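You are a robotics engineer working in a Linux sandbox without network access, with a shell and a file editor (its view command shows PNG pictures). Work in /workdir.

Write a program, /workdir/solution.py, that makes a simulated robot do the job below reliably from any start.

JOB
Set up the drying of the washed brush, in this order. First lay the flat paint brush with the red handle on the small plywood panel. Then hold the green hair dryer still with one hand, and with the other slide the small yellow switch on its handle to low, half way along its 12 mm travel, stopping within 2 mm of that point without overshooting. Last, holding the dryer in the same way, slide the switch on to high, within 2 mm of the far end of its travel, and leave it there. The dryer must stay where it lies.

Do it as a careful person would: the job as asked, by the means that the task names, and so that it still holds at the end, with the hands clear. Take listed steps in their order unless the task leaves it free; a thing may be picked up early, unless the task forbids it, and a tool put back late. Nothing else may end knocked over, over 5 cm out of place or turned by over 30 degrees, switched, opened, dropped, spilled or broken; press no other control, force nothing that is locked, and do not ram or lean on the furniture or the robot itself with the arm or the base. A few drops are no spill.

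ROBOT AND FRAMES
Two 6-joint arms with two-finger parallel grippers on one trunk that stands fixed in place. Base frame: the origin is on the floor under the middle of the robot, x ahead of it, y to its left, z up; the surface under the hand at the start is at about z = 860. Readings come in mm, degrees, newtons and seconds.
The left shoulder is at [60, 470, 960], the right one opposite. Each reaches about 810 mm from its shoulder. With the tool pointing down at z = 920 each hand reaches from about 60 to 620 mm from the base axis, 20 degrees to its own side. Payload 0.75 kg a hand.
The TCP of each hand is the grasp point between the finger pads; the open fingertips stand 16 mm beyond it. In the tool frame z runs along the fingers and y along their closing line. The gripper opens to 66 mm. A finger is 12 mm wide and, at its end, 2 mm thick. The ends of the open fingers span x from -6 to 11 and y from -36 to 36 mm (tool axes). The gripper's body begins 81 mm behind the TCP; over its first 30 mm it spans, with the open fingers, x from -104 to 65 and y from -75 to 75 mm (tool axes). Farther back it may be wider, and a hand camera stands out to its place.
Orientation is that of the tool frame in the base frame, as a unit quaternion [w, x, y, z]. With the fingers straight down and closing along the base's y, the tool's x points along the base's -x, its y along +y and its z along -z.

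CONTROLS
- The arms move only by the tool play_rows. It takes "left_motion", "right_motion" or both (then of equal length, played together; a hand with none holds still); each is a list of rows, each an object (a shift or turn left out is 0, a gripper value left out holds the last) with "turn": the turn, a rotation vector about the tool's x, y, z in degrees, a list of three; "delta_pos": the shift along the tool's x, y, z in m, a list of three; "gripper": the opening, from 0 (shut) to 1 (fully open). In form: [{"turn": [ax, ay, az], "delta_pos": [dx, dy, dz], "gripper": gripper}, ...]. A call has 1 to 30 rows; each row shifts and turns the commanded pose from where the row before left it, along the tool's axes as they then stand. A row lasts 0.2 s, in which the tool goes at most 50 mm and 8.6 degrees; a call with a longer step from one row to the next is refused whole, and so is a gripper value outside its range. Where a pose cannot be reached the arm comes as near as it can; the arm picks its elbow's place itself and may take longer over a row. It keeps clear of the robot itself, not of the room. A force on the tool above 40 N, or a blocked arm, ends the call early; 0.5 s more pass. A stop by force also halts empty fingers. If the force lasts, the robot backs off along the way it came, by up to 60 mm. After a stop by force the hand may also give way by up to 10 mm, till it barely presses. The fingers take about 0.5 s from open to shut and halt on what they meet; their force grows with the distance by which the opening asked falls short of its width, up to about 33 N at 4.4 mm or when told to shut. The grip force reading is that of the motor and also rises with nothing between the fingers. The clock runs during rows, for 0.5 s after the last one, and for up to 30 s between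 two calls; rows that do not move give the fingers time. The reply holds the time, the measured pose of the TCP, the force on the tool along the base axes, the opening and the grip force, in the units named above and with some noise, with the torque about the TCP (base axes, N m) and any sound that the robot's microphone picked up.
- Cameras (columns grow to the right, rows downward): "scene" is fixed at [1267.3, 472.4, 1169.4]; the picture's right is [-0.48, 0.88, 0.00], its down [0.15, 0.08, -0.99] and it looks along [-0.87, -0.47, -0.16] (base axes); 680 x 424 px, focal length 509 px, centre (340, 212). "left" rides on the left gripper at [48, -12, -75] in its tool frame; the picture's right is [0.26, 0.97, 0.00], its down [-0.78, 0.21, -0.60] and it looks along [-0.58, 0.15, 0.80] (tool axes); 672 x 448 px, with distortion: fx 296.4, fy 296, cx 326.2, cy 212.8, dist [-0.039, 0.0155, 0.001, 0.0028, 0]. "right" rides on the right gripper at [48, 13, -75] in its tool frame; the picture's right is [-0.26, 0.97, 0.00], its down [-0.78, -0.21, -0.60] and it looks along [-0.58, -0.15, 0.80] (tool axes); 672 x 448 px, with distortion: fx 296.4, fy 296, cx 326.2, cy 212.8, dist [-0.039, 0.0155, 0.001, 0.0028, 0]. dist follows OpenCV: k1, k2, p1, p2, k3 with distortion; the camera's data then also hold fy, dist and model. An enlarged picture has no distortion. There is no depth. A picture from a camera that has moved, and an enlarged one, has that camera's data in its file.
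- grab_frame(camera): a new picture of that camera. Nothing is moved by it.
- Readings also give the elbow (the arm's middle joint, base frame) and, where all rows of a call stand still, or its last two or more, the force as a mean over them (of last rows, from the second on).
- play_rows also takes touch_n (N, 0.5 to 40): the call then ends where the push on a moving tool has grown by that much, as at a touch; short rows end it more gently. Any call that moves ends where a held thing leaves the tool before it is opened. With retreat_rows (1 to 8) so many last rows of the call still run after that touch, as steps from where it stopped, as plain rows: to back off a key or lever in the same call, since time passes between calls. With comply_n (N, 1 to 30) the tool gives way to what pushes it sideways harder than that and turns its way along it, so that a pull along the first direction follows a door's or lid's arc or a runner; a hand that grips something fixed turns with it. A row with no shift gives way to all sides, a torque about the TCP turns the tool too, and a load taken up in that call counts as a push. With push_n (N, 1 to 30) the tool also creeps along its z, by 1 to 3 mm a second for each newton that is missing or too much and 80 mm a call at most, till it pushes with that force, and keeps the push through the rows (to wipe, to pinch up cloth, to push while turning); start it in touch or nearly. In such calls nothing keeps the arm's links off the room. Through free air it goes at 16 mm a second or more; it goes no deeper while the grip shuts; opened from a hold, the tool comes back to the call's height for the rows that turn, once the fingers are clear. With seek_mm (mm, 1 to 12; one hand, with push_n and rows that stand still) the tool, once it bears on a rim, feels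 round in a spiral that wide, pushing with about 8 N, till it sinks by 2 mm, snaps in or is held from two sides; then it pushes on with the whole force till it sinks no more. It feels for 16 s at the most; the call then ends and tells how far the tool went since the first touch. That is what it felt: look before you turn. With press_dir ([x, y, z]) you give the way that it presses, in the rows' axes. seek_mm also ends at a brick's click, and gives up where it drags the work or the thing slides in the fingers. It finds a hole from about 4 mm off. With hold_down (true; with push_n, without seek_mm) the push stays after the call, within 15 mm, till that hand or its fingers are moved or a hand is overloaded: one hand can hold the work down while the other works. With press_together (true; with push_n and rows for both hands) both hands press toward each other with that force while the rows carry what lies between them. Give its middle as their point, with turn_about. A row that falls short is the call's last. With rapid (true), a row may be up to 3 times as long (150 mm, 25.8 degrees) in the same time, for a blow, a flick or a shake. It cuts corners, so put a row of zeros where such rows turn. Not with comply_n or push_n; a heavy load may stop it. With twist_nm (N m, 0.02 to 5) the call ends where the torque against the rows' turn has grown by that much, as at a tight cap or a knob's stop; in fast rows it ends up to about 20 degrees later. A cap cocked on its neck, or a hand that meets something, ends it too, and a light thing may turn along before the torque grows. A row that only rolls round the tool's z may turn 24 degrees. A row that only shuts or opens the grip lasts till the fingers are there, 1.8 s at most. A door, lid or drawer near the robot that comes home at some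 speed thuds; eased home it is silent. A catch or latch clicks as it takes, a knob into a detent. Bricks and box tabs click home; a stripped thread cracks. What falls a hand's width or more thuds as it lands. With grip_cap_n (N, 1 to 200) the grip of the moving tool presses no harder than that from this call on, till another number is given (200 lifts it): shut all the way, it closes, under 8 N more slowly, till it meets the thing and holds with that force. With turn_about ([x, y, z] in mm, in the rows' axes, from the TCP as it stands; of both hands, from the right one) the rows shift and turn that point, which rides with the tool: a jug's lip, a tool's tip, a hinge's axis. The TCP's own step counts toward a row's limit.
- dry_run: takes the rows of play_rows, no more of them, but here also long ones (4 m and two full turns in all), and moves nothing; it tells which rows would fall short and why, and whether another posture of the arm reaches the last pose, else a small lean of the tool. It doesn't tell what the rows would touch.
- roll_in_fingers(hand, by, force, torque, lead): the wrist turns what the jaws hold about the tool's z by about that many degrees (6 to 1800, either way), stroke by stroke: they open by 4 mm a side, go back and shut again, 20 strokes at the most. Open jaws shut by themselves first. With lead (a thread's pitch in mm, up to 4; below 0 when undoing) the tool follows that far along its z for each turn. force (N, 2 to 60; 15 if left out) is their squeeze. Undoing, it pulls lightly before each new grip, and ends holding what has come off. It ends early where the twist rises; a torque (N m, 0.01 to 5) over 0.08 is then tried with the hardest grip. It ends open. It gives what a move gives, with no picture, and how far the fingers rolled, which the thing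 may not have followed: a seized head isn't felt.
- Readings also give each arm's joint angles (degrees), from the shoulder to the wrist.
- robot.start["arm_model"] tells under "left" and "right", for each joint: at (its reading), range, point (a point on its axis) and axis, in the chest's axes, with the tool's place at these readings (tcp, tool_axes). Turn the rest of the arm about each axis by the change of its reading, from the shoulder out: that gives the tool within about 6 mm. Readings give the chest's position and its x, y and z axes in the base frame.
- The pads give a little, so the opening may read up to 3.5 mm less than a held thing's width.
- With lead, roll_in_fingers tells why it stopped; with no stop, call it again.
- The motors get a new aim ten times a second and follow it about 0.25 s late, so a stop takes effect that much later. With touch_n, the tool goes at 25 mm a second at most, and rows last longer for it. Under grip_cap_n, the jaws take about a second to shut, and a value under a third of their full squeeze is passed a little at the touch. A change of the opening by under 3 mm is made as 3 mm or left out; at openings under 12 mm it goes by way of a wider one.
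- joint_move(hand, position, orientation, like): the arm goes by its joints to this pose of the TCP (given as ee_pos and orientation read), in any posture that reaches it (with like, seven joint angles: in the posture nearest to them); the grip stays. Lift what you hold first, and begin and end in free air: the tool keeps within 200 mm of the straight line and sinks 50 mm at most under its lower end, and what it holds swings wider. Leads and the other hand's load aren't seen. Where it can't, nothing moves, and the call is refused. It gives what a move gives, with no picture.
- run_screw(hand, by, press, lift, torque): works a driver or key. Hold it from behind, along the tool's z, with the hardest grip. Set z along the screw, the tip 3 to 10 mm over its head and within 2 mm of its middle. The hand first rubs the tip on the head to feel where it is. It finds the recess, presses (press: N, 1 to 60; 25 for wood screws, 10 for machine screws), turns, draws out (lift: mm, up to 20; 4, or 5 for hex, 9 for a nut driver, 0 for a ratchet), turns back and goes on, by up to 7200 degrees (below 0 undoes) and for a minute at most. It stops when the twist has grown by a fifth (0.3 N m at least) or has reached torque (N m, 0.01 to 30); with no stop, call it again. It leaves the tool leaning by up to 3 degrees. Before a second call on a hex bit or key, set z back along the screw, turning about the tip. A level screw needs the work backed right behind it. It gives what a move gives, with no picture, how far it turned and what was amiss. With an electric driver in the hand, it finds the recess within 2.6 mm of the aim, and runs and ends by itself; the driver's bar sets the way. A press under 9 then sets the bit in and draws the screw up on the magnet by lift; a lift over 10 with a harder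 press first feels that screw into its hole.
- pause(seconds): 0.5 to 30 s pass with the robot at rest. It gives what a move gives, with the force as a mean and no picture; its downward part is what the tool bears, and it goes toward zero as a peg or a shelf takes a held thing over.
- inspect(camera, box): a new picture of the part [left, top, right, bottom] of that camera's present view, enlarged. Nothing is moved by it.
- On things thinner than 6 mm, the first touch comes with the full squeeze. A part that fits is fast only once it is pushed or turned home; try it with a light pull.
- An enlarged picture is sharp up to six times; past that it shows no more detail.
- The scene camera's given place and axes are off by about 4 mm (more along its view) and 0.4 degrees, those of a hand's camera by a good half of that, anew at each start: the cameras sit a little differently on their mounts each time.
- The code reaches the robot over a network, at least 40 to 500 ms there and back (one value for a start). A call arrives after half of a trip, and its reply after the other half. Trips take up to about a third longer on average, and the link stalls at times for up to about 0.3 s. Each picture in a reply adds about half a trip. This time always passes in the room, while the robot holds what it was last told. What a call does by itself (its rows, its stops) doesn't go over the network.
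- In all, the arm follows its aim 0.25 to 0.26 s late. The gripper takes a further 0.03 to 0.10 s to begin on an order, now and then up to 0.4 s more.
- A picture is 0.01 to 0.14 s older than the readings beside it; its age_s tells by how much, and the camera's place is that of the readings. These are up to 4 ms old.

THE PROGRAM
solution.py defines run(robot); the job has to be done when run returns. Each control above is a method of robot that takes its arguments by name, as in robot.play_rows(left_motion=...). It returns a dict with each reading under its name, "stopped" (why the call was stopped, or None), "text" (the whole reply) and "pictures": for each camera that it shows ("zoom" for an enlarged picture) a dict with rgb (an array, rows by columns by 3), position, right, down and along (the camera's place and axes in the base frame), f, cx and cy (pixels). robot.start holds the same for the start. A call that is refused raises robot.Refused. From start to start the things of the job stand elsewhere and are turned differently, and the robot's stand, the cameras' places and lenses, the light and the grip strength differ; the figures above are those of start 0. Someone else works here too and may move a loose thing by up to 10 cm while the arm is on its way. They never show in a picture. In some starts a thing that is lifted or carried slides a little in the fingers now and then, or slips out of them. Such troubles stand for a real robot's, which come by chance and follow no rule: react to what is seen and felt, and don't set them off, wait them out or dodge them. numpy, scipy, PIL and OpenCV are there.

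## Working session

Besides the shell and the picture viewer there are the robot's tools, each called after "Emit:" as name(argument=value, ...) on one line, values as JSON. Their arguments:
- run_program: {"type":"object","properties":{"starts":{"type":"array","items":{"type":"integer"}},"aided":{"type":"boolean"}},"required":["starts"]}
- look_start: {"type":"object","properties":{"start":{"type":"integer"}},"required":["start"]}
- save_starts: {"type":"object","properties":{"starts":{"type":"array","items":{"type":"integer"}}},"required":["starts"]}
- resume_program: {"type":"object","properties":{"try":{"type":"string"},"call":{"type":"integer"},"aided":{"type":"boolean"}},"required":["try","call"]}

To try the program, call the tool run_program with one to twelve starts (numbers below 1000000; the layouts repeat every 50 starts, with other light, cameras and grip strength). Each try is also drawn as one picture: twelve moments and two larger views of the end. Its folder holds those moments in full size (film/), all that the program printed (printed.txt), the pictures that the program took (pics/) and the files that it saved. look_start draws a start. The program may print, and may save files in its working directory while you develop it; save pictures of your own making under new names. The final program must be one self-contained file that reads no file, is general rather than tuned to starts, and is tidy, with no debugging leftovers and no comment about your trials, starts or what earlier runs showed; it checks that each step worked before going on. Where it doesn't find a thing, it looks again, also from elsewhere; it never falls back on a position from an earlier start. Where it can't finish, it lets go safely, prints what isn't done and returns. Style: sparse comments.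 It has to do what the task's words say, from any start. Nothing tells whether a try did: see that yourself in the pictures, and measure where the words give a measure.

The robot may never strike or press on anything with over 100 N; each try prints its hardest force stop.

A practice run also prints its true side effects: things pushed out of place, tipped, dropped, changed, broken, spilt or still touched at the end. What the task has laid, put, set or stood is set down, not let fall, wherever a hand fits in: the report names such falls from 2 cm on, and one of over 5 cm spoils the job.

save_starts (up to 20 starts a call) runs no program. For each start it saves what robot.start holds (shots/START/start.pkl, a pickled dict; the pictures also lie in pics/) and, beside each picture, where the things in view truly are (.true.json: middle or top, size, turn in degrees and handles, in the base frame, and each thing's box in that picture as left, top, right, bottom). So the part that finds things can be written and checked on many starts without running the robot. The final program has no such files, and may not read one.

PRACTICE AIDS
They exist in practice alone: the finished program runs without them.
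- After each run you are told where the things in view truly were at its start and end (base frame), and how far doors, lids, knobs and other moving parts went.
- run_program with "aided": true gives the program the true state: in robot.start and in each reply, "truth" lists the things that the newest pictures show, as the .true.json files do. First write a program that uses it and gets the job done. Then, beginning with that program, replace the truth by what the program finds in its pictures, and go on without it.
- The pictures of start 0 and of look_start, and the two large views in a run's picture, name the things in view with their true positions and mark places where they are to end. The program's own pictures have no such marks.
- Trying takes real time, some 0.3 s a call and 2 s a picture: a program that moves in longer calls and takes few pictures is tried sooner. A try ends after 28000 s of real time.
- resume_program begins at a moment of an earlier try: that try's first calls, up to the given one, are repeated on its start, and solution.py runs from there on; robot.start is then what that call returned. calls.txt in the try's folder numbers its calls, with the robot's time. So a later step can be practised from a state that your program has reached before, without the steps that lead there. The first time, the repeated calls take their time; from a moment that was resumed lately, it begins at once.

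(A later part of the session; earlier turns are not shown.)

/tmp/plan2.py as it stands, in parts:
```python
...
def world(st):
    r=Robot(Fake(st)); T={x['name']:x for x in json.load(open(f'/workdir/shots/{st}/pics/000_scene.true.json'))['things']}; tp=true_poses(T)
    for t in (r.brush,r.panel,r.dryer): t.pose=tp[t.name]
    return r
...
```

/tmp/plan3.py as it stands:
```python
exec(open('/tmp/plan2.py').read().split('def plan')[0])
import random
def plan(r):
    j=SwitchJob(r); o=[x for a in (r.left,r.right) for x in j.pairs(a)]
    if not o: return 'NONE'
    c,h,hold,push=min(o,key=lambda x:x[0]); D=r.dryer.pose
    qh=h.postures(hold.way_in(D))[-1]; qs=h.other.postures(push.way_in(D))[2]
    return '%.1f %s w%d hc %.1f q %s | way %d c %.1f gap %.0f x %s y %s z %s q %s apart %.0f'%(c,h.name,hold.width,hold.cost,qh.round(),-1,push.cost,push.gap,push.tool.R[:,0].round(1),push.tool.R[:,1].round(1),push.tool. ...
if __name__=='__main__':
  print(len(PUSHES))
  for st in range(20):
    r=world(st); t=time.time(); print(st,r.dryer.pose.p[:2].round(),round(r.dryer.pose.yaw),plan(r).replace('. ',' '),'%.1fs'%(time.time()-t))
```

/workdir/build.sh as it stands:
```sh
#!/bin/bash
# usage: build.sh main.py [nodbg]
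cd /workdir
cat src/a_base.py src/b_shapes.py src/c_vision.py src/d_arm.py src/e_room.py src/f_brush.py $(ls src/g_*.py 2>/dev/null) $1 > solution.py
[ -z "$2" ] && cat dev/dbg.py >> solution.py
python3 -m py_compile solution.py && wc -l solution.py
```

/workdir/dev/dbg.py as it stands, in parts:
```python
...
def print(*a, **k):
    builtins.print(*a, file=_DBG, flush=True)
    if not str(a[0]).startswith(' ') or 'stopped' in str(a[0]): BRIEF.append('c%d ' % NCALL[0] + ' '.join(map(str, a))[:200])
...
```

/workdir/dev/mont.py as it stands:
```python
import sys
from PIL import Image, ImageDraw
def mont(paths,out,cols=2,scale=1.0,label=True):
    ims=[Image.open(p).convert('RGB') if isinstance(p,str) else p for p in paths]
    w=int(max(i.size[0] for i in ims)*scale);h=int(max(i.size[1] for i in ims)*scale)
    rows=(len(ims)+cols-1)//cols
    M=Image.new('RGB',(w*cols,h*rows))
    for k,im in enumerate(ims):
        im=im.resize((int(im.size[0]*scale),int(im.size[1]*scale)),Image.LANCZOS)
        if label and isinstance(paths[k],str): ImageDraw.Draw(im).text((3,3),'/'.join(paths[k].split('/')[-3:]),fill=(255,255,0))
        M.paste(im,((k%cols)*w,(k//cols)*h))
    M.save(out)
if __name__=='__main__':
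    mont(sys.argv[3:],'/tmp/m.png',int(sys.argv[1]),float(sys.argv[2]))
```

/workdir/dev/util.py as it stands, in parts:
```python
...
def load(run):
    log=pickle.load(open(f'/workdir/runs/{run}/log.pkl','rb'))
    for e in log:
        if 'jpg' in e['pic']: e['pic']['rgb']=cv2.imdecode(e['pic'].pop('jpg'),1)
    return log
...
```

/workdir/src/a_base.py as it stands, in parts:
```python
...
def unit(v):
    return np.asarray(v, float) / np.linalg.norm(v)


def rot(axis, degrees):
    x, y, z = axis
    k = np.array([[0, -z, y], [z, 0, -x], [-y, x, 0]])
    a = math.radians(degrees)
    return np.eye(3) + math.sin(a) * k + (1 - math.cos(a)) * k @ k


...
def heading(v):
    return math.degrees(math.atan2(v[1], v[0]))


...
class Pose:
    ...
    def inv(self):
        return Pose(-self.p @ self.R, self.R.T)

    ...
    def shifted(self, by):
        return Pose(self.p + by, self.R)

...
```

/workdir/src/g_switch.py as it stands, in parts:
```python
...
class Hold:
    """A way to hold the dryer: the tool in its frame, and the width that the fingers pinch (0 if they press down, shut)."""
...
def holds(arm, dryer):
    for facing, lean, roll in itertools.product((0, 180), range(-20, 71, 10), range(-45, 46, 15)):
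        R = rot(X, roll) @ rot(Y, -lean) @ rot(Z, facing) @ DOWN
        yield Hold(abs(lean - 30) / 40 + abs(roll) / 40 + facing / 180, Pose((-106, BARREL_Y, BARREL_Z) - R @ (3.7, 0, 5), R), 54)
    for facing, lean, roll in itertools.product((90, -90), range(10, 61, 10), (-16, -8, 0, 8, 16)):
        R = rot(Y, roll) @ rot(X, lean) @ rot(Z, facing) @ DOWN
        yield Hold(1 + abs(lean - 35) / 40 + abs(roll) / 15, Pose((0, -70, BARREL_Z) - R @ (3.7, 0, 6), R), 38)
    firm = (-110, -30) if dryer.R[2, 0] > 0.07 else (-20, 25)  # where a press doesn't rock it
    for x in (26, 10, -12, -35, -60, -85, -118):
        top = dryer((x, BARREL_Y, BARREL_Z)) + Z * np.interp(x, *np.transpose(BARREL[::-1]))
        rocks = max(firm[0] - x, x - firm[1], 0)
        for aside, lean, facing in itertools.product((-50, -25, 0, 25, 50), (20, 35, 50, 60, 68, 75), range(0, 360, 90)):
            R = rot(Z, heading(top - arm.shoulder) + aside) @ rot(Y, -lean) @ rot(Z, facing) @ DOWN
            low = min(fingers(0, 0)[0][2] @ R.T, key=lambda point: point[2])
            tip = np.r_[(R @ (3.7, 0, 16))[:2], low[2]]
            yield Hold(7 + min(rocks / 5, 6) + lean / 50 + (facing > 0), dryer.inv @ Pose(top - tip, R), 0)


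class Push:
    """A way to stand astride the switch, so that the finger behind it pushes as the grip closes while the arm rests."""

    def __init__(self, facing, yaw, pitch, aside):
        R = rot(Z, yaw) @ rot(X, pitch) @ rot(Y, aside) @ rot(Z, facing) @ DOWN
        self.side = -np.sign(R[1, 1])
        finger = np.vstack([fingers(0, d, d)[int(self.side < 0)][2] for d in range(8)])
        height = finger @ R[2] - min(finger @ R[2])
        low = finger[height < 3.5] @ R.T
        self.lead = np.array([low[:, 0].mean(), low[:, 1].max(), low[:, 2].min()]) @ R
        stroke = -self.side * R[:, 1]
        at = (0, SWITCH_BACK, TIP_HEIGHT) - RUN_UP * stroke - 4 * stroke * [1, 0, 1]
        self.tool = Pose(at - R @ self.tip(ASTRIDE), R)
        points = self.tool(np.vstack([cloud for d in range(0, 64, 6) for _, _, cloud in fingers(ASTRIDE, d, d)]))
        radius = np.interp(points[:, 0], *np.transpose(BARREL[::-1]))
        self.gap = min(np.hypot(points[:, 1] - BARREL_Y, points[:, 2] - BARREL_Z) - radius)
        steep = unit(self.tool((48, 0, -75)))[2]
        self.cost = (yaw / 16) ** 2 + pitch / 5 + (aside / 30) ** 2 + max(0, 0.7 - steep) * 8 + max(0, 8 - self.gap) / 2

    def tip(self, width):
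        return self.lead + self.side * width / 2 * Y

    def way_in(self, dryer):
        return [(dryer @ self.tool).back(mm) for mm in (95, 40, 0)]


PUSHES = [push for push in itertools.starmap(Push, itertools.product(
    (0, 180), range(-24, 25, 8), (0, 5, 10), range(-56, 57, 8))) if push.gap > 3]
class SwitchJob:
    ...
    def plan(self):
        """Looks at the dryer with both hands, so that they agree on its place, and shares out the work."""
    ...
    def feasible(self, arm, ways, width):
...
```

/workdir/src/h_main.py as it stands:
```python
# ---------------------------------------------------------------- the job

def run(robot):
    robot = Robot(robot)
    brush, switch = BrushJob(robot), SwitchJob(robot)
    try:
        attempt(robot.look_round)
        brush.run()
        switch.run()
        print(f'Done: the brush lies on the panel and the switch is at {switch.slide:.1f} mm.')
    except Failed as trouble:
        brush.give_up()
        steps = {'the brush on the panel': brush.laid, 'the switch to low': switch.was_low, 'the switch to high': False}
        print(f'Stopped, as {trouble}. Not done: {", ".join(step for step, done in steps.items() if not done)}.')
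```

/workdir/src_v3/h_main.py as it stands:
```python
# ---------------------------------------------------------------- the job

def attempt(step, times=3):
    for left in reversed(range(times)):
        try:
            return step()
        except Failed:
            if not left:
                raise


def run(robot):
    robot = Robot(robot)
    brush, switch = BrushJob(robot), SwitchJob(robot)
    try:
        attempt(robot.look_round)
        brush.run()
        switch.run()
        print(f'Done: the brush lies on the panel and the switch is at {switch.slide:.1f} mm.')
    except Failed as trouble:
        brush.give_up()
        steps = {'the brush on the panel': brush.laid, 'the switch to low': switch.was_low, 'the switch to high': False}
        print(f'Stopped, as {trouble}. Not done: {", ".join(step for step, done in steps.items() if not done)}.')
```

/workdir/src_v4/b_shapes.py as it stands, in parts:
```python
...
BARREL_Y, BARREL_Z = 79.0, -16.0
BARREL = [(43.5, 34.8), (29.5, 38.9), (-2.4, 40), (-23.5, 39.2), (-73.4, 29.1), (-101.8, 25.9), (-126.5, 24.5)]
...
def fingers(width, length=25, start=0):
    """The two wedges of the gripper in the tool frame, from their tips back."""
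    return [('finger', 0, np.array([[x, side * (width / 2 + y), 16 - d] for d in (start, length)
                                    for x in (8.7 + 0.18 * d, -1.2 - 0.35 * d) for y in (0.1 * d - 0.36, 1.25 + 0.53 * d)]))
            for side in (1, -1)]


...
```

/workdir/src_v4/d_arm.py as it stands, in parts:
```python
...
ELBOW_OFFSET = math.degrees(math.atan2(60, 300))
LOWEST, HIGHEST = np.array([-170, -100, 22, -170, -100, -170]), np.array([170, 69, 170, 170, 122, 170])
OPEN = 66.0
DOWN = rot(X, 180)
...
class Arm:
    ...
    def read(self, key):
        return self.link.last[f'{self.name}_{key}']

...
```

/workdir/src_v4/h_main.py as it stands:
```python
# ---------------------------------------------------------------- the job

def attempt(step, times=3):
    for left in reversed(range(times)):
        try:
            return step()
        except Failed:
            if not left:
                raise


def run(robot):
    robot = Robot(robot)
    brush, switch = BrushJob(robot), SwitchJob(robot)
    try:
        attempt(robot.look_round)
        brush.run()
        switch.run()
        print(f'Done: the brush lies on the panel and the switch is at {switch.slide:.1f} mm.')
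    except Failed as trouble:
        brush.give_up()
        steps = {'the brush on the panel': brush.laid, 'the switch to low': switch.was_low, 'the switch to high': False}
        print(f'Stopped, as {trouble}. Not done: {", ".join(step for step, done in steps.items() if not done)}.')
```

```bash
cd /workdir; python3 - <<'E'
s=open('src/g_switch.py').read()
a=s.index('    firm = (-110, -30)'); b=s.index('class Push:')
s=s[:a]+'''    for cost, top in press_points(arm, dryer):
        for aside, lean, facing in itertools.product((-50, -25, 0, 25, 50), (20, 35, 50, 60, 68, 74, 79), range(0, 360, 90)):
            R = rot(Z, heading(top - arm.shoulder) + aside) @ rot(Y, -lean) @ rot(Z, facing) @ DOWN
            low = min(fingers(0, 0)[0][2] @ R.T, key=lambda point: point[2])
            tip = np.r_[(R @ (3.7, 0, 16))[:2], low[2]]
            yield Hold(7 + cost + lean / 50 + (facing > 0), dryer.inv @ Pose(top - tip, R), 0)


def press_points(arm, dryer):
    """Places on top of the dryer; a press costs more where it rocks the dryer or bears on the barrel's flank."""
    firm = (-110, -30) if dryer.R[2, 0] > 0.07 else (-20, 25)
    flank = unit(dryer.R[:, 1] * [1, 1, 0]) * np.sign(dryer.inv(arm.shoulder)[1] - BARREL_Y)
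    for x, off in [(x, 0) for x in (26, 10, -12, -35, -60, -85, -118)] + [(26, 0.3), (-120, 0.35)]:
        radius = np.interp(x, *np.transpose(BARREL[::-1]))
        rocks = np.clip(max(firm[0] - x, x - firm[1]) / 5, 0, 6)
        yield rocks + 8 * off, dryer((x, BARREL_Y, BARREL_Z)) + radius * unit(Z + off * flank)
    yield 1, dryer((0, -76, 0))


'''+s[b:]
open('src/g_switch.py','w').write(s)
s=open('src/d_arm.py').read()
s=s.replace('[-170, -100, 22,','[-170, -100, 18,')
open('src/d_arm.py','w').write(s)
E
cat > /tmp/l2.py <<'E'
exec(open('/tmp/plan3.py').read().split("if __name__")[0])
r=world(1); D0=r.dryer.pose
for ex in (0,5,10,14,18):
    r.dryer.pose=D0.shifted(ex*np.array([.69,-.72,0])); print(ex,plan(r)[:70])
for x,y,yaw in ((570,-176,126),(564,-229,-105),(531,-228,-113),(535,-231,172),(539,-214,168)):
    R=rot(Z,yaw)@rot(X,7.7); r.dryer.pose=Pose(np.array([x,y,889])+R@[41.6,-13,16],R); j=SwitchJob(r)
    print(x,y,yaw,plan(r),[(len(list(j.feasible(a,holds(a,r.dryer.pose),lambda h:h.width and OPEN))),len(list(j.feasible(a,PUSHES,lambda h:44)))) for a in (r.left,r.right)])
E
python3 /tmp/l2.py
```

```text
0 18.7 left w0 hc 15.5 q [-46.  67.  29.   0.  10.  -0.] | way -1 c 0.0 
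5 19.7 left w0 hc 15.6 q [-46.  68.  30.   0.   3.  -0.] | way -1 c 0.0 
10 22.6 left w0 hc 18.3 q [-46.  68.  27.  -2.  10. -88.] | way -1 c 0.0 
14 NONE
18 NONE
570 -176 126 22.2 left w0 hc 9.8 q [-66.  58.  49.  96.  34. -15.] | way -1 c 6.8 gap 6 x [ 0.7  0.3 -0.6] y [ 0.4 -0.9  0. ] z [-0.6 -0.3 -0.8] q [ 45.  51.  43. -37.  84.  76.] apart 17 [(94, 0), (1071, 6)]
564 -229 -105 NONE [(0, 0), (834, 427)]
531 -228 -113 15.3 left w0 hc 10.4 q [-62.  66.  33.   0.  13.  -0.] | way -1 c 0.0 gap 9 x [1. 0. 0.] y [ 0. -1.  0.] z [ 0. -0. -1.] q [ 27.  27.  78.  -6.  70. -38.] apart 47 [(1, 0), (889, 434)]
535 -231 172 12.0 left w0 hc 10.2 q [-46.  62.  36. -50.  38.  61.] | way -1 c 0.6 gap 8 x [-1.  -0.1  0.3] y [-0.1  1.   0. ] z [-0.3 -0.  -1. ] q [  36.   26.   81.  -16.   66. -139.] apart 49 [(15, 0), (968, 306)]
539 -214 168 11.6 left w0 hc 10.2 q [-44.  58.  43. -53.  36.  65.] | way -1 c 1.3 gap 8 x [-0.9 -0.3  0.3] y [-0.3  1.   0. ] z [-0.3 -0.1 -1. ] q [  37.   29.   76.  -15.   68. -144.] apart 50 [(15, 0), (966, 275)]
```

```bash
cd /workdir; ./build.sh src/h_main.py
```

```text
1453 solution.py
```

Emit:
run_program(starts=[1,0,2,4,5,8,10,11], aided=true)

```text
start 1: the program ran to its end; ended at 327 s after 210 calls; force stops 0; side effects: none; picture: runs/019_start1/film.png
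truly, at the start (base frame, mm): paint brush middle [519.0, -402.0, 868.0], turned -50.0 degrees; plywood painting panel middle [455.0, 216.0, 869.0], turned -165.0 degrees; hair dryer middle [549.0, -189.0, 892.0], turned -90.0 degrees; hair dryer switch middle [534.0, -231.0, 911.0], slid to -0.0 (shut 0.0, open 12.0); spray can cap middle [685.0, 450.0, 1034.0], turned -80.0 degrees; spray nozzle middle [647.0, 622.0, 1008.0], slid to -0.0 (shut 0.0, open 3.0); black spray can middle [685.0, 450.0, 943.0], turned -80.0 degrees; webbing spray can middle [647.0, 622.0, 929.0], turned -53.0 degrees; grey painted glass shard middle [471.0, 806.0, 865.0], turned -90.0 degrees; white painted glass shard middle [528.0, 805.0, 865.0], turned -90.0 degrees; spray can cap middle [820.0, 415.0, 1034.0], turned -105.0 degrees
truly, at the end (base frame, mm): paint brush middle [450.0, 212.0, 886.0], turned -166.0 degrees; plywood painting panel middle [455.0, 214.0, 869.0], turned -165.0 degrees; hair dryer middle [551.0, -189.0, 891.0], turned -92.0 degrees; hair dryer switch middle [546.0, -231.0, 912.0], slid to 12.0 (shut 0.0, open 12.0); spray can cap middle [685.0, 450.0, 1034.0], turned -80.0 degrees; black spray can middle [685.0, 450.0, 943.0], turned -80.0 degrees; webbing spray can middle [647.0, 622.0, 929.0], turned -53.0 degrees; hair dryer impeller middle [615.0, -247.0, 900.0], turned to 245820.1 degrees (shut 0.0, open 360.0)
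truly, parts that move: hair dryer switch slides from 0 (shut) to 12 (open) mm: -0 at the start, -0 to 12 on the way, 12 at the end; spray nozzle slides from 0 (shut) to 3 (open) mm: -0 at the start, -0 to -0 on the way, -0 at the end; hair dryer impeller turns from 0 (shut) to 360 (open) degrees: 245820 at the start, 245820 to 245820 on the way, 245820 at the end
right handle | left ferrule | laid c76 | c85 Switch: the dryer is not where the left hand saw it. | c96 Switch: the dryer is not where the left hand saw it. | c110 Switch: the dryer is not where the left hand saw it. | hold left 0/0 | s=5.8/5.9 | s=11.9/12.0 | c210 Done: the brush lies on the panel and the switch is at 12.0 mm.

start 0: the program ran to its end; ended at 216 s after 140 calls; force stops 0; side effects: none; picture: runs/019_start0/film.png
truly, at the start (base frame, mm): paint brush middle [552.0, -397.0, 868.0], turned -136.0 degrees; plywood painting panel middle [406.0, 245.0, 869.0], turned 85.0 degrees; hair dryer middle [401.0, -119.0, 891.0], turned -140.0 degrees; hair dryer switch middle [358.0, -134.0, 910.0], slid to -0.0 (shut 0.0, open 12.0); hair dryer impeller middle [399.0, -205.0, 900.0], turned to -0.5 degrees (shut 0.0, open 360.0); spray can cap middle [635.0, 500.0, 1034.0], turned -80.0 degrees; black spray can middle [635.0, 500.0, 943.0], turned -80.0 degrees; webbing spray can middle [597.0, 672.0, 929.0], turned -53.0 degrees; spray can cap middle [770.0, 465.0, 1034.0], turned -105.0 degrees; white spray can middle [770.0, 465.0, 943.0], turned -105.0 degrees; grey painted glass shard middle [421.0, 856.0, 865.0], turned -90.0 degrees
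truly, at the end (base frame, mm): paint brush middle [415.0, 237.0, 886.0], turned -97.0 degrees; plywood painting panel middle [412.0, 244.0, 869.0], turned 84.0 degrees; hair dryer middle [400.0, -120.0, 891.0], turned -141.0 degrees; hair dryer switch middle [365.0, -144.0, 912.0], slid to 12.0 (shut 0.0, open 12.0); spray can cap middle [635.0, 500.0, 1034.0], turned -80.0 degrees; hair dryer impeller middle [398.0, -206.0, 900.0], turned to 285637.1 degrees (shut 0.0, open 360.0); black spray can middle [635.0, 500.0, 943.0], turned -80.0 degrees; spray can cap middle [770.0, 465.0, 1034.0], turned -105.0 degrees
truly, parts that move: hair dryer switch slides from 0 (shut) to 12 (open) mm: -0 at the start, -0 to 12 on the way, 12 at the end; hair dryer impeller turns from 0 (shut) to 360 (open) degrees: -0.5 at the start, -0.5 to 285637 on the way, 285637 at the end; spray nozzle slides from 0 (shut) to 3 (open) mm: -0 at the start, -0 to -0 on the way, -0 at the end
right ferrule | left handle | laid c76 | hold left 38/40 | s=5.8/5.8 | s=12.0/12.0 | c140 Done: the brush lies on the panel and the switch is at 11.9 mm.

start 2: the program ran to its end; ended at 271 s after 147 calls; force stops 0; side effects: none; picture: runs/019_start2/film.png
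truly, at the start (base frame, mm): paint brush middle [502.0, -392.0, 868.0], turned -6.0 degrees; plywood painting panel middle [477.0, 322.0, 869.0], turned -26.0 degrees; hair dryer middle [437.0, -105.0, 888.0], turned -60.0 degrees; hair dryer switch middle [443.0, -147.0, 913.0], slid to -0.0 (shut 0.0, open 12.0); hair dryer impeller middle [521.0, -120.0, 905.0], turned to -0.3 degrees (shut 0.0, open 360.0)
truly, at the end (base frame, mm): paint brush middle [474.0, 318.0, 886.0], turned 142.0 degrees; plywood painting panel middle [477.0, 322.0, 869.0], turned -26.0 degrees; hair dryer middle [438.0, -107.0, 888.0], turned -60.0 degrees; hair dryer switch middle [454.0, -142.0, 915.0], slid to 12.0 (shut 0.0, open 12.0); black spray can middle [685.0, 500.0, 943.0], turned -80.0 degrees; hair dryer impeller middle [522.0, -121.0, 906.0], turned to 338701.0 degrees (shut 0.0, open 360.0)
truly, parts that move: hair dryer switch slides from 0 (shut) to 12 (open) mm: -0 at the start, -0 to 12 on the way, 12 at the end; hair dryer impeller turns from 0 (shut) to 360 (open) degrees: -0.3 at the start, -0.4 to 338701 on the way, 338701 at the end
right handle | pull [-14.1 -14.1] | left ferrule | laid c78 | hold left 54/56 | s=5.4/5.3 | s=12.2/12.0 | c147 Done: the brush lies on the panel and the switch is at 12.1 mm.

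start 4: the program ran to its end; ended at 211 s after 150 calls; force stops 0; side effects: none; picture: runs/019_start4/film.png
truly, at the start (base frame, mm): paint brush middle [561.0, -303.0, 868.0], turned -126.0 degrees; plywood painting panel middle [435.0, 290.0, 869.0], turned 161.0 degrees; hair dryer middle [441.0, -46.0, 888.0], turned -118.0 degrees; hair dryer switch middle [409.0, -72.0, 913.0], slid to -0.0 (shut 0.0, open 12.0)
truly, at the end (base frame, mm): paint brush middle [436.0, 301.0, 886.0], turned -40.0 degrees; plywood painting panel middle [436.0, 291.0, 869.0], turned 161.0 degrees; hair dryer middle [469.0, -28.0, 888.0], turned -146.0 degrees; hair dryer switch middle [435.0, -46.0, 915.0], slid to 12.0 (shut 0.0, open 12.0); spray can cap middle [635.0, 550.0, 1034.0], turned -80.0 degrees; black spray can middle [635.0, 550.0, 943.0], turned -80.0 degrees; hair dryer impeller middle [460.0, -112.0, 906.0], turned to 248627.9 degrees (shut 0.0, open 360.0)
truly, parts that move: hair dryer switch slides from 0 (shut) to 12 (open) mm: -0 at the start, -0 to 12 on the way, 12 at the end; hair dryer impeller turns from 0 (shut) to 360 (open) degrees: -1.7 at the start, -1.7 to 248628 on the way, 248628 at the end
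right ferrule | pull [77.3 20.7] | left handle | laid c86 | hold left 38/40 | s=6.9/6.6 | s=12.0/12.0 | c150 Done: the brush lies on the panel and the switch is at 11.9 mm.

start 5: the program ran to its end; ended at 227 s after 159 calls; force stops 0; side effects: none; picture: runs/019_start5/film.png
truly, at the start (base frame, mm): paint brush middle [483.0, -467.0, 868.0], turned 138.0 degrees; plywood painting panel middle [464.0, 196.0, 869.0], turned -80.0 degrees; hair dryer middle [564.0, -240.0, 891.0], turned 91.0 degrees; spray can cap middle [635.0, 450.0, 1034.0], turned -80.0 degrees; spray nozzle middle [597.0, 622.0, 1008.0], slid to -0.0 (shut 0.0, open 3.0); black spray can middle [635.0, 450.0, 943.0], turned -80.0 degrees; webbing spray can middle [597.0, 622.0, 929.0], turned -53.0 degrees; hair dryer impeller middle [497.0, -186.0, 900.0], turned to -1.5 degrees (shut 0.0, open 360.0); spray can cap middle [770.0, 415.0, 1034.0], turned -105.0 degrees; white spray can middle [770.0, 415.0, 943.0], turned -105.0 degrees; grey painted glass shard middle [421.0, 806.0, 865.0], turned -90.0 degrees; white painted glass shard middle [478.0, 805.0, 865.0], turned -90.0 degrees
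truly, at the end (base frame, mm): paint brush middle [463.0, 205.0, 886.0], turned 103.0 degrees; plywood painting panel middle [463.0, 196.0, 869.0], turned -80.0 degrees; hair dryer middle [563.0, -240.0, 891.0], turned 91.0 degrees; hair dryer switch middle [566.0, -198.0, 912.0], slid to 12.0 (shut 0.0, open 12.0); spray can cap middle [635.0, 450.0, 1034.0], turned -80.0 degrees; spray nozzle middle [597.0, 622.0, 1008.0], slid to -0.0 (shut 0.0, open 3.0); black spray can middle [635.0, 450.0, 943.0], turned -80.0 degrees; webbing spray can middle [597.0, 622.0, 929.0], turned -53.0 degrees; hair dryer impeller middle [496.0, -186.0, 900.0], turned to 280308.0 degrees (shut 0.0, open 360.0); spray can cap middle [770.0, 415.0, 1034.0], turned -105.0 degrees
truly, parts that move: spray nozzle slides from 0 (shut) to 3 (open) mm: -0 at the start, -0 to -0 on the way, -0 at the end; hair dryer impeller turns from 0 (shut) to 360 (open) degrees: -1.5 at the start, -1.5 to 280308 on the way, 280308 at the end; hair dryer switch slides from 0 (shut) to 12 (open) mm: -0 at the start, -0 to 12 on the way, 12 at the end
right handle | left ferrule | laid c73 | hold left 0/0 | s=5.9/5.6 | s=12.4/12.0 | c159 Done: the brush lies on the panel and the switch is at 12.0 mm.

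start 8: the program ran to its end; ended at 261 s after 143 calls; force stops 0; side effects: none; picture: runs/019_start8/film.png
truly, at the start (base frame, mm): paint brush middle [434.0, -343.0, 868.0], turned -157.0 degrees; plywood painting panel middle [463.0, 327.0, 869.0], turned 106.0 degrees; hair dryer middle [499.0, -23.0, 888.0], turned -22.0 degrees; hair dryer switch middle [529.0, -52.0, 914.0], slid to -0.0 (shut 0.0, open 12.0); hair dryer impeller middle [573.0, 18.0, 906.0], turned to -0.3 degrees (shut 0.0, open 360.0)
truly, at the end (base frame, mm): paint brush middle [465.0, 337.0, 886.0], turned 110.0 degrees; plywood painting panel middle [461.0, 327.0, 869.0], turned 107.0 degrees; hair dryer middle [502.0, -24.0, 888.0], turned -21.0 degrees; hair dryer switch middle [536.0, -41.0, 915.0], slid to 12.0 (shut 0.0, open 12.0); spray can cap middle [685.0, 550.0, 1034.0], turned -80.0 degrees; black spray can middle [685.0, 550.0, 943.0], turned -80.0 degrees
truly, parts that move: hair dryer switch slides from 0 (shut) to 12 (open) mm: -0 at the start, -0 to 12 on the way, 12 at the end; hair dryer impeller turns from 0 (shut) to 360 (open) degrees: -0.3 at the start, -0.3 to 379885 on the way, 379885 at the end
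right handle | left ferrule | laid c75 | hold left 54/57 | s=5.9/5.9 | s=11.9/12.0 | c143 Done: the brush lies on the panel and the switch is at 12.0 mm.

start 10: the program ran to its end; ended at 217 s after 152 calls; force stops 0; side effects: none; picture: runs/019_start10/film.png
truly, at the start (base frame, mm): paint brush middle [451.0, -420.0, 868.0], turned 34.0 degrees; plywood painting panel middle [491.0, 277.0, 869.0], turned 103.0 degrees; hair dryer middle [560.0, -58.0, 891.0], turned -3.0 degrees; hair dryer switch middle [601.0, -75.0, 911.0], slid to -0.0 (shut 0.0, open 12.0); hair dryer impeller middle [619.0, 5.0, 900.0], turned to -1.4 degrees (shut 0.0, open 360.0)
truly, at the end (base frame, mm): paint brush middle [493.0, 272.0, 886.0], turned 103.0 degrees; plywood painting panel middle [490.0, 278.0, 869.0], turned 103.0 degrees; hair dryer middle [557.0, -60.0, 888.0], turned -3.0 degrees; hair dryer switch middle [595.0, -66.0, 915.0], slid to 12.0 (shut 0.0, open 12.0)
truly, parts that move: hair dryer switch slides from 0 (shut) to 12 (open) mm: -0 at the start, -0 to 12 on the way, 12 at the end; hair dryer impeller turns from 0 (shut) to 360 (open) degrees: -1.4 at the start, -1.4 to 224580 on the way, 224580 at the end
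right handle | pull [14.1 14.1] | left ferrule | laid c83 | hold left 54/58 | s=5.7/5.7 | s=12.0/12.0 | c152 Done: the brush lies on the panel and the switch is at 12.0 mm.

start 11: the program ran to its end; ended at 237 s after 175 calls; force stops 0; side effects: none; picture: runs/019_start11/film.png
truly, at the start (base frame, mm): paint brush middle [423.0, -364.0, 868.0], turned -139.0 degrees; plywood painting panel middle [439.0, 342.0, 869.0], turned 104.0 degrees; hair dryer middle [479.0, 1.0, 891.0], turned 31.0 degrees; hair dryer switch middle [522.0, 10.0, 911.0], slid to -0.0 (shut 0.0, open 12.0); hair dryer impeller middle [492.0, 87.0, 900.0], turned to -1.6 degrees (shut 0.0, open 360.0)
truly, at the end (base frame, mm): paint brush middle [446.0, 341.0, 886.0], turned 104.0 degrees; plywood painting panel middle [439.0, 342.0, 869.0], turned 105.0 degrees; hair dryer middle [480.0, 3.0, 891.0], turned 33.0 degrees; hair dryer switch middle [517.0, 22.0, 912.0], slid to 12.0 (shut 0.0, open 12.0)
truly, parts that move: hair dryer switch slides from 0 (shut) to 12 (open) mm: -0 at the start, -0 to 12 on the way, 12 at the end; hair dryer impeller turns from 0 (shut) to 360 (open) degrees: -1.6 at the start, -1.6 to 290244 on the way, 290244 at the end
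right handle | left ferrule | laid c74 | hold left 54/57 | s=5.4/5.3 | c142    [stopped] 142 stopped in row 4 (right hand): the held thing left the tool; the commanded pose is now the measured one clock: 198.0
left_ee_pos: [385.3, 21.8, 895.5]
left_orientation: [-0.033, 0.899 | s=11.9/12.0 | c175 Done: the brush lies on the panel and the switch is at 12.0 mm.
```

```bash
cd /workdir; python3 - <<'E'
import pickle
L=pickle.load(open('runs/019_start4/log.pkl','rb'))
last=None
for l in L:
    d=l['truth'].get('hair dryer',{}); b=l['truth'].get('paint brush',{})
    k=(d.get('centre'),d.get('yaw'),b.get('centre'),b.get('yaw'))
    if k!=last: print(round(l['state']['clock']),l['cam'],k)
    last=k
E
sed -n '/take_hold/,$p' runs/019_start11/dbg.txt | cut -c1-170 | tail -60
```

```text
0 scene ([441.0, -46.0, 888.0], -118.0, [561.0, -303.0, 868.0], -126.0)
71 left ([462.0, -29.0, 888.0], -140.0, [429.0, 53.0, 934.0], -90.0)
76 left ([462.0, -29.0, 888.0], -140.0, [428.0, 53.0, 934.0], -90.0)
91 scene ([469.0, -27.0, 888.0], -146.0, [435.0, 297.0, 938.0], -41.0)
110 left ([469.0, -27.0, 888.0], -146.0, [436.0, 301.0, 886.0], -40.0)
192 right ([468.0, -28.0, 888.0], -146.0, [436.0, 301.0, 886.0], -40.0)
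 settle c108-123 0.1s right miss [ 0.6 -0.9  1.7 -0.1 -0.1  0.2] lag [-1.7  2.1 -1.8]
 watch c123-124 0.3s w 44.0/43.9 tip [ 1.5 -9.3  1.4] s -0.00 true -0.0 off -9.3 dryer [480.0, 1.0, 891.0] 32.0 8
 jaws c124-125 0.0s right (np.float64(36.33814217468373),) w 36.5 F 0.1
 watch c125-126 0.2s w 36.3/36.5 tip [ 0.7 -6.9  1.4] s 0.23 true 0.2 off -7.1 dryer [480.0, 1.0, 891.0] 32.0 8
 jaws c126-127 0.0s right (np.float64(33.05451737988098),) w 32.8 F 0.3
 watch c127-128 0.2s w 33.1/32.8 tip [ 0.1 -7.5  5.3] s 0.17 true 0.1 off -7.6 dryer [480.0, 1.0, 891.0] 32.0 8
 jaws c128-129 0.0s right (np.float64(29.737965084651687),) w 29.8 F 0.0
 watch c129-130 0.2s w 29.7/29.8 tip [ 0.1 -6.8  7.7] s 0.19 true 0.1 off -7.0 dryer [480.0, 1.0, 891.0] 32.0 8
 jaws c130-131 0.0s right (np.float64(26.433252029562606),) w 26.9 F 0.8
 watch c131-132 0.2s w 26.4/26.9 tip [-0.1 -6.1  7.8] s 0.54 true 0.5 off -6.6 dryer [480.0, 1.0, 891.0] 32.0 8
 jaws c132-133 0.0s right (np.float64(21.785687168353107),) w 22.1 F 0.5
 watch c133-134 0.3s w 21.8/22.1 tip [-0.9 -5.4  1.5] s 2.11 true 2.0 off -7.5 dryer [480.0, 1.0, 891.0] 32.0 8
 jaws c134-135 0.0s right (np.float64(18.55273724392402),) w 18.3 F 0.4
 watch c135-136 0.2s w 18.6/18.3 tip [-0.8 -5.   1.4] s 2.70 true 2.7 off -7.7 dryer [480.0, 2.0, 891.0] 32.0 8
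 jaws c136-137 0.0s right (13.5,) w 14.9 F 9.1
 watch c137-138 0.2s w 13.5/14.9 tip [-1.5 -1.4  1.8] s 5.16 true 5.2 off -6.6 dryer [480.0, 1.0, 891.0] 32.0 8
 jaws c138-139 0.0s right (20.5,) w 21.0 F 0.1
 watch c140-141 0.2s w 20.5/21.0 tip [-0.9 -2.9  1.5] s 5.35 true 5.3 off -8.3 dryer [480.0, 1.0, 891.0] 32.0 8
 push_to c124-141 1.8s None
   [stopped] 142 stopped in row 4 (right hand): the held thing left the tool; the commanded pose is now the measured one clock: 198.0
left_ee_pos: [385.3, 21.8, 895.5]
left_orientation: [-0.033, 0.899, 0.278, 0.336]
left_force: [-1.6, 3.2, -0.9]
left_mean force: [-1.48, 1.0, 2.6]
left_ft_torque: [-0.15, 0.19, 0.0]
left_gripper_width: 57.1
left_grip_force: 15.8
left_joint angles: [67.3, 44.0, 0.0, 62.4, -40.6, 77.5, -67.9]
left_elbow: [156.9, 237.9, 1135.0]
right_ee_pos: [520.4, 15.2, 925.2]
right_orientation: [0.182, -0.399, 0.888, 0.141]
right_force: [-10.7, -9.1, -3.1]
right_mean force: [5.93, 4.69, 3.81]
right_ft_torque: [0.05, -0.47, -0.18]
right_gripper_width: 14.5
right_grip_force: 33.0
right_joint angles:
 jaws c141-142 0.0s right (np.float64(14.932079758361),) w 14.5 F 33.0
 watch c142-143 0.2s w 14.9/14.5 tip [-1.6 -0.8  1.4] s 6.45 true 6.6 off -7.3 dryer [480.0, 1.0, 891.0] 32.0 8
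 watch c144-145 0.2s w 14.9/14.5 tip [-1.7 -0.9  1.5] s 6.51 true 6.6 off -7.4 dryer [480.0, 1.0, 891.0] 32.0 7
 watch c146-147 0.2s w 14.9/14.3 tip [-1.8 -0.9  1.5] s 6.48 true 6.5 off -7.4 dryer [480.0, 1.0, 891.0] 32.0 7
 watch c148-149 0.2s w 14.9/14.3 tip [-1.7 -0.9  1.5] s 6.44 true 6.5 off -7.3 dryer [480.0, 2.0, 891.0] 32.0 7
 watch c150-151 0.2s w 14.9/14.3 tip [-1.7 -0.9  1.5] s 6.39 true 6.5 off -7.3 dryer [480.0, 2.0, 891.0] 33.0 7
 watch c152-153 0.2s w 14.9/14.3 tip [-1.8 -0.8  1.6] s 6.38 true 6.6 off -7.2 dryer [481.0, 3.0, 892.0] 33.0 7
 watch c154-155 0.2s w 14.9/14.3 tip [-1.8 -0.8  1.5] s 6.55 true 6.6 off -7.3 dryer [481.0, 3.0, 891.0] 33.0 7
 watch c156-157 0.2s w 14.9/14.1 tip [-1.8 -0.7  1.5] s 6.54 true 6.7 off -7.3 dryer [481.0, 3.0, 891.0] 33.0 7
 watch c158-159 0.2s w 14.9/14.1 tip [-1.8 -0.6  1.5] s 6.45 true 6.8 off -7.0 dryer [481.0, 3.0, 891.0] 33.0 8
 watch c160-161 0.2s w 14.9/14.1 tip [-1.8 -0.4  1.5] s 6.71 true 7.0 off -7.1 dryer [481.0, 4.0, 891.0] 33.0 7
   [sound] 163 ['heard: click']
 jaws c162-163 0.0s right (np.float64(21.932079758361),) w 22.5 F 0.9
 watch c164-165 0.2s w 21.9/22.3 tip [-1.2  4.7  2.5] s 11.91 true 12.0 off -7.2 dryer [480.0, 3.0, 891.0] 33.0 8
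 push_to c141-165 2.3s None
 jaws c165-166 0.0s right (44.0,) w 44.3 F 0.1
 watch c167-168 0.2s w 44.0/44.3 tip [-13.4  -4.8  11.7] s 12.04 true 12.0 off -16.8 dryer [480.0, 3.0, 891.0] 33.0 8
 go c169-170 0.0s right [  0.  -16.5  99.8   0.   96.8  -2.5] miss [-1.7  2.9  1.6] w 44.3
 jaws c170-171 0.0s right (66.0,) w 65.9 F 0.0
 jaws c171-172 0.0s left (66.0,) w 65.9 F 0.0
 go c173-174 0.0s left [  0.  -16.5  99.8   0.   96.8  70.5] miss [ 1.  -0.8  1.8] w 65.9
 jaws c174-175 0.0s left (66.0,) w 65.9 F 0.0
Done: the brush lies on the panel and the switch is at 12.0 mm.
```

View /workdir/runs/019_start4/film.png

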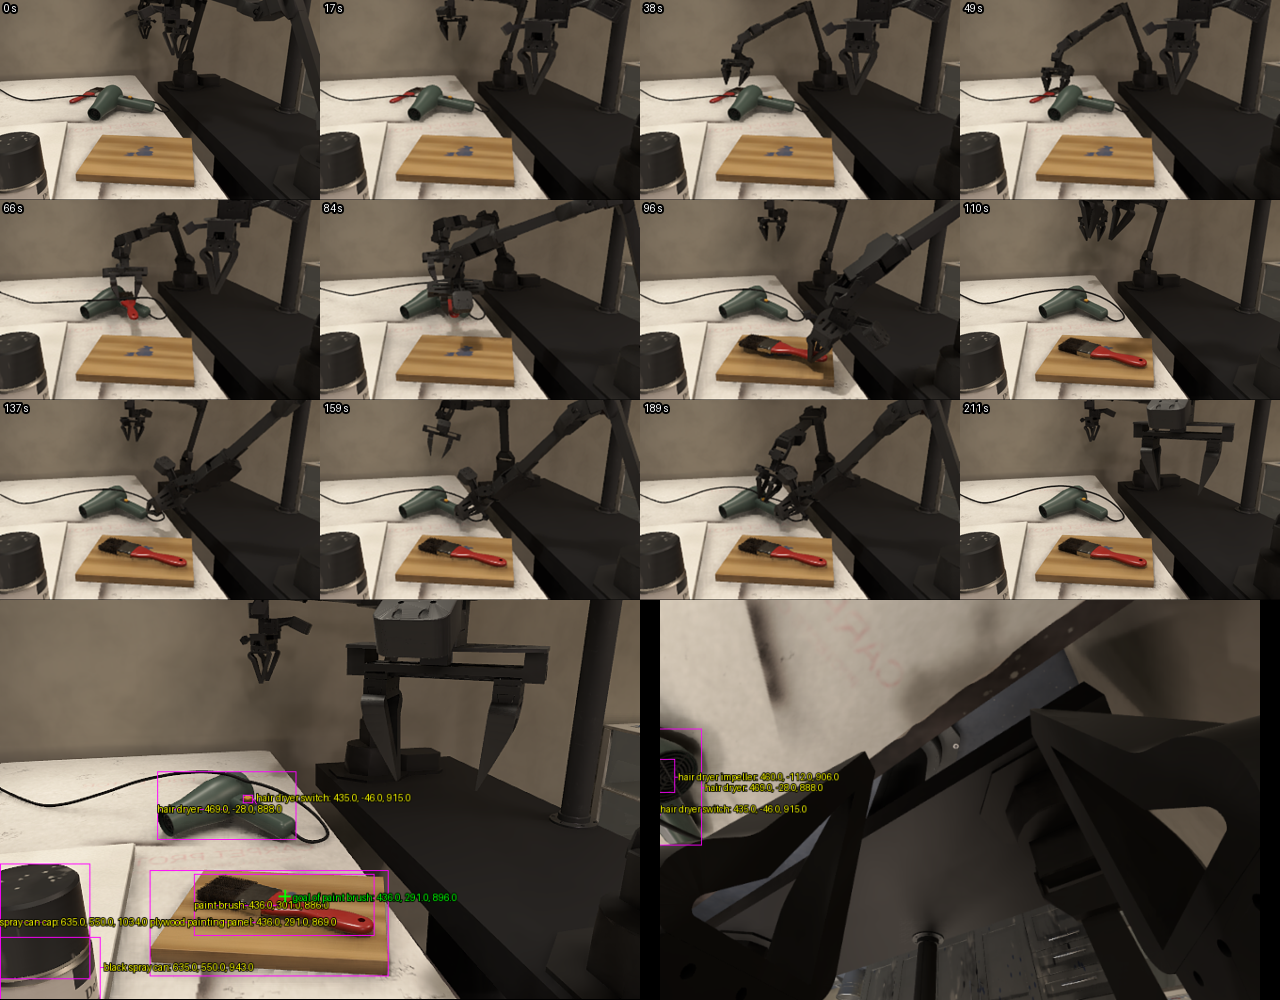

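```bash
cd /workdir; sed -n '/cord gap/,/left handle/p' runs/019_start4/dbg.txt | cut -c1-200; ls runs/019_start4/f0* | head -20; ls runs/019_start4/film; python3 dev/mont.py 2 1 runs/019_start4/f*_cord.jpg runs/019_start4/f008* runs/019_start4/f009* runs/019_start4/f010*
```

```text
  cord gap -12.651785714285715 {'handle': np.float64(2.0), 'ferrule': np.float64(38.75)}
 go c14-16 0.1s right [  8.1  14.2  91.5  19.9  58.8 126.3] miss [-0.9  1.4 16. ] w 66.1
 settle c16-18 0.0s right miss [ 0.3  0.1  2.2  0.1 -0.3 -0. ] lag [  0.5  -0.4 -17.9]
  f008 c19 fit brush [ 559.7 -292.7  870.5] -125.5 up [ 1.3 -0.7] err [-1.3 10.3  2.5 -0.6  1.3  0.5] {'red': (82, 1.0), 'bristle': (47, 0.77)}
 settle c19-22 0.0s right miss [-1.6  0.7 -1.6 -0.1  0.4  0. ] lag [ 3.  -2.2  1.7]
  f009 c23 fit brush [ 561.3 -291.2  869.5] -125.4 up [ 1.3 -1.1] err [ 0.3 11.8  1.5 -0.5  1.7  0.6] {'red': (60, 1.0), 'bristle': (38, 0.62)}
 jaws c23-24 0.0s right (np.float64(66.0),) w 66.1 F 0.1
 settle c24-26 0.0s right miss [ 1.3 -0.1  0.7 -0.2 -0.2 -0.3] lag [-1.8 -2.8 -3.7]
 lower c26-37 0.0s right True tip [ 543.  -320.9  865.8] F [-0.9, -0.9, 10.7]
 jaws c38-39 0.0s right (0,) w 50.2 F 33.1
 take c38-39 0.0s (None, 'right ferrule in hand [35.5  3.1 -4.6]', 'true', array([-18.9, -17.9,  -2.3]))
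 settle c39-43 0.0s right miss [ 1.3  2.3  2.5  0.3 -0.5  0.2] lag [ -2.7  -3.5 -19.4]
 settle c43-44 0.0s right miss [-2.6 -5.9 -1.8 -0.1  0.2 -0.2] lag [ -1.3  -0.7 -17.1]
 settle c44-45 0.0s right miss [-1.9 -5.  -1.2 -0.2  0.4 -0.1] lag [ -1.8  -0.6 -16.3]
 settle c45-46 0.0s right miss [-4.  -4.4 -1.2 -0.1  0.5  0.5] lag [  0.2  -0.8 -15.4]
 lift c14-47 0.8s (None, np.float64(66.0))
 go c47-48 0.0s right [ 47.8  40.1  54.   17.8  67.4 133.7] miss [-1.7  5.9 10.5] w 50.2
 settle c48-50 0.0s right miss [-1.4 -1.1  3.6  0.1 -0.1  0.3] lag [  4.4  -5.7 -16.9]
 go c50-51 0.0s left [ -33.6   14.3   77.6  -18.7   76.2 -121. ] miss [ 1.9 -2.6 -3. ] w 66.1
  f010 c52 fit brush [422.7  57.7 933.7] -90.4 up [1.  0.5] err [-6.3  4.7 -0.3 -1.  -0.5 -0.4] {'red': (146, 1.0)}
 settle c52-54 0.0s left miss [-0.2  0.7  0.1  0.2  0.2  0. ] lag [0.1 0.4 5.8]
  f011 c55 fit brush [423.   57.8 934.7] -90.4 up [1.4 0.9] err [-6.   4.8  0.7 -1.4 -0.8 -0.4] {'red': (149, 1.0)}
 settle c55-58 0.0s left miss [ 0.4  0.9  2.2 -0.   0.3 -0.1] lag [1.3 0.3 6.4]
  f012 c59 fit brush [422.9  56.7 934.5] -90.5 up [1.9 0.9] err [-5.1  3.7  0.5 -2.  -0.9 -0.5] {'red': (129, 0.99)}
 settle c59-62 0.0s left miss [ 0.1 -0.6  0.4  0.2 -0.3  0.1] lag [-0.4 -1.3  6.8]
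 jaws c62-63 0.0s left (0,) w 30.0 F 33.1
 take c62-63 0.0s (None, 'left handle in hand [-76.   -0.   -8.6]', 'true', array([ -4.4,  78.3, -10.7]))
runs/019_start4/f001_find_dryer.jpg
runs/019_start4/f002_find_panel.jpg
runs/019_start4/f003_find_panel.jpg
runs/019_start4/f004_find_dryer.jpg
runs/019_start4/f005_find_dryer.jpg
runs/019_start4/f006_find_brush.jpg
runs/019_start4/f007_cord.jpg
runs/019_start4/f007_find_brush.jpg
runs/019_start4/f008_fit_brush.jpg
runs/019_start4/f009_fit_brush.jpg
runs/019_start4/f010_fit_brush.jpg
runs/019_start4/f011_fit_brush.jpg
runs/019_start4/f012_fit_brush.jpg
runs/019_start4/f013_find_panel.jpg
runs/019_start4/f014_find_panel.jpg
runs/019_start4/f015_find_brush.jpg
runs/019_start4/f016_find_dryer.jpg
runs/019_start4/f017_find_dryer.jpg
runs/019_start4/f018_find_dryer.jpg
runs/019_start4/f019_fit_dryer.jpg
00_0s.png
01_17s.png
02_38s.png
03_49s.png
04_66s.png
05_84s.png
06_96s.png
07_110s.png
08_137s.png
09_159s.png
10_189s.png
11_211s.png
```

View /tmp/m.png

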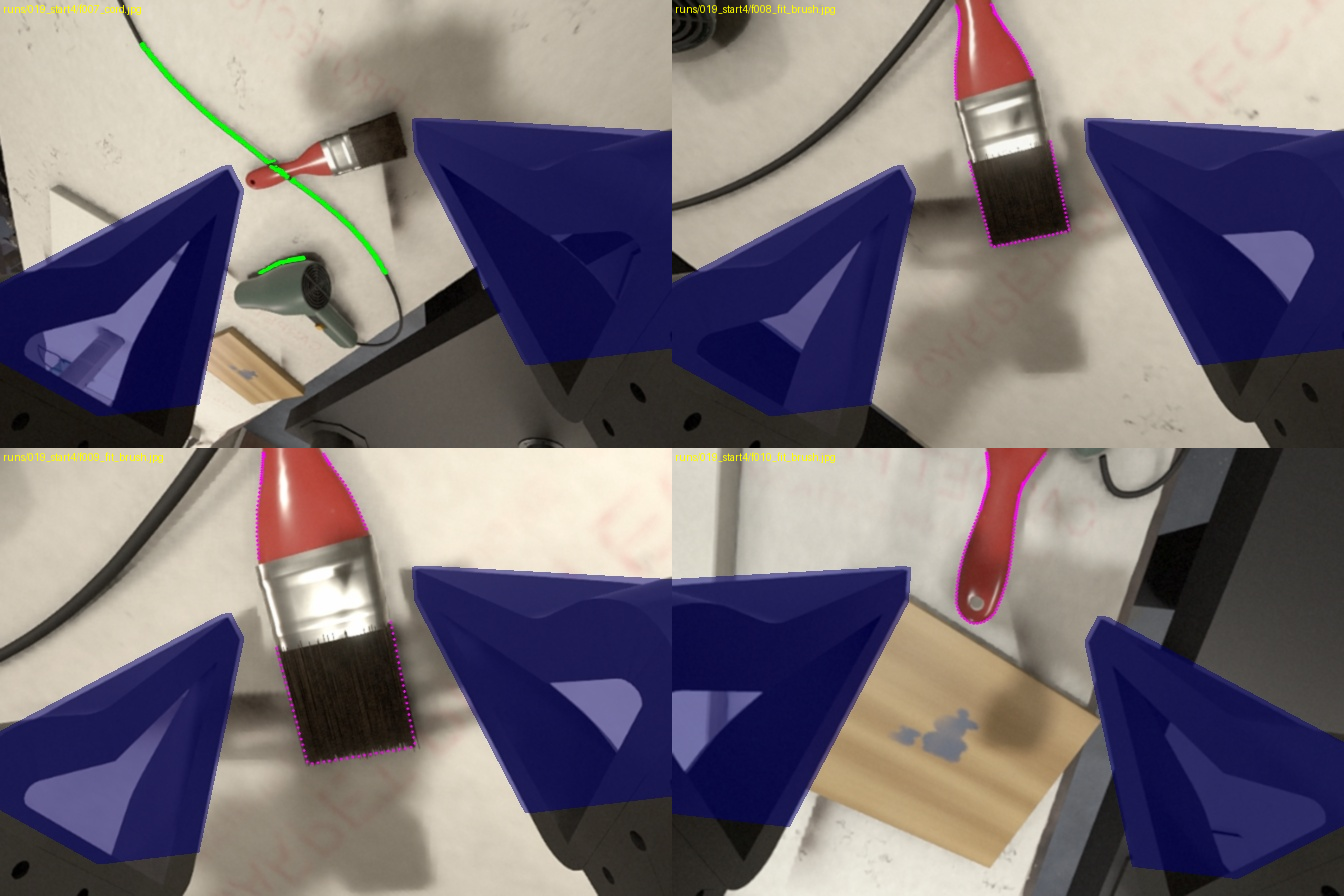

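```bash
cd /workdir; sed -n 36,52p runs/019_start4/calls.txt | cut -c1-150; cat > solution.py <<'E'
import cv2, numpy as np
def run(robot):
    a=robot.grab_frame(camera='right')['pictures']['right']['rgb']
    b=robot.inspect(camera='scene',box=[100,130,400,317])['pictures']['zoom']['rgb']
    cv2.imwrite('a.png',a[...,::-1]); cv2.imwrite('b.png',b[...,::-1])
E
```

```text
36 50.1 s play_rows
37 51.1 s play_rows
38 51.8 s play_rows
39 53.4 s play_rows
40 54.3 s play_rows
41 55.1 s play_rows
42 55.9 s play_rows
43 56.7 s play_rows
44 57.5 s play_rows
45 58.4 s play_rows
46 59.4 s play_rows
47 60.9 s play_rows
48 66.0 s play_rows
49 66.8 s play_rows
50 67.5 s play_rows
51 70.9 s play_rows
52 70.9 s grab_frame
```

Emit:
resume_program(try="019_start4", call=47, aided=true)

```text
start 4: the program ran to its end; ended at 61 s after 2 calls; force stops 0; side effects: flat brush is still touched; picture: runs/020_start4/film.png
truly, at the start (base frame, mm): paint brush middle [561.0, -303.0, 868.0], turned -126.0 degrees; plywood painting panel middle [435.0, 290.0, 869.0], turned 161.0 degrees; hair dryer middle [441.0, -46.0, 888.0], turned -118.0 degrees; hair dryer switch middle [409.0, -72.0, 913.0], slid to -0.0 (shut 0.0, open 12.0)
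truly, at the end (base frame, mm): paint brush middle [534.0, -373.0, 916.0], turned -125.0 degrees; plywood painting panel middle [435.0, 290.0, 869.0], turned 161.0 degrees; hair dryer middle [441.0, -46.0, 888.0], turned -118.0 degrees; hair dryer switch middle [409.0, -72.0, 914.0], slid to -0.0 (shut 0.0, open 12.0); hair dryer cord middle [766.0, -389.0, 879.0]; spray can cap middle [635.0, 550.0, 1034.0], turned -80.0 degrees; black spray can middle [635.0, 550.0, 943.0], turned -80.0 degrees; webbing spray can middle [597.0, 722.0, 929.0], turned -53.0 degrees
truly, parts that move: hair dryer switch slides from 0 (shut) to 12 (open) mm: -0 at the start, -0 to -0 on the way, -0 at the end
```

```bash
cd /workdir; python3 dev/mont.py 2 1 runs/020_start4/a.png runs/020_start4/b.png runs/019_start4/film/03_49s.png runs/019_start4/film/04_66s.png
```

```text
(no output)
```

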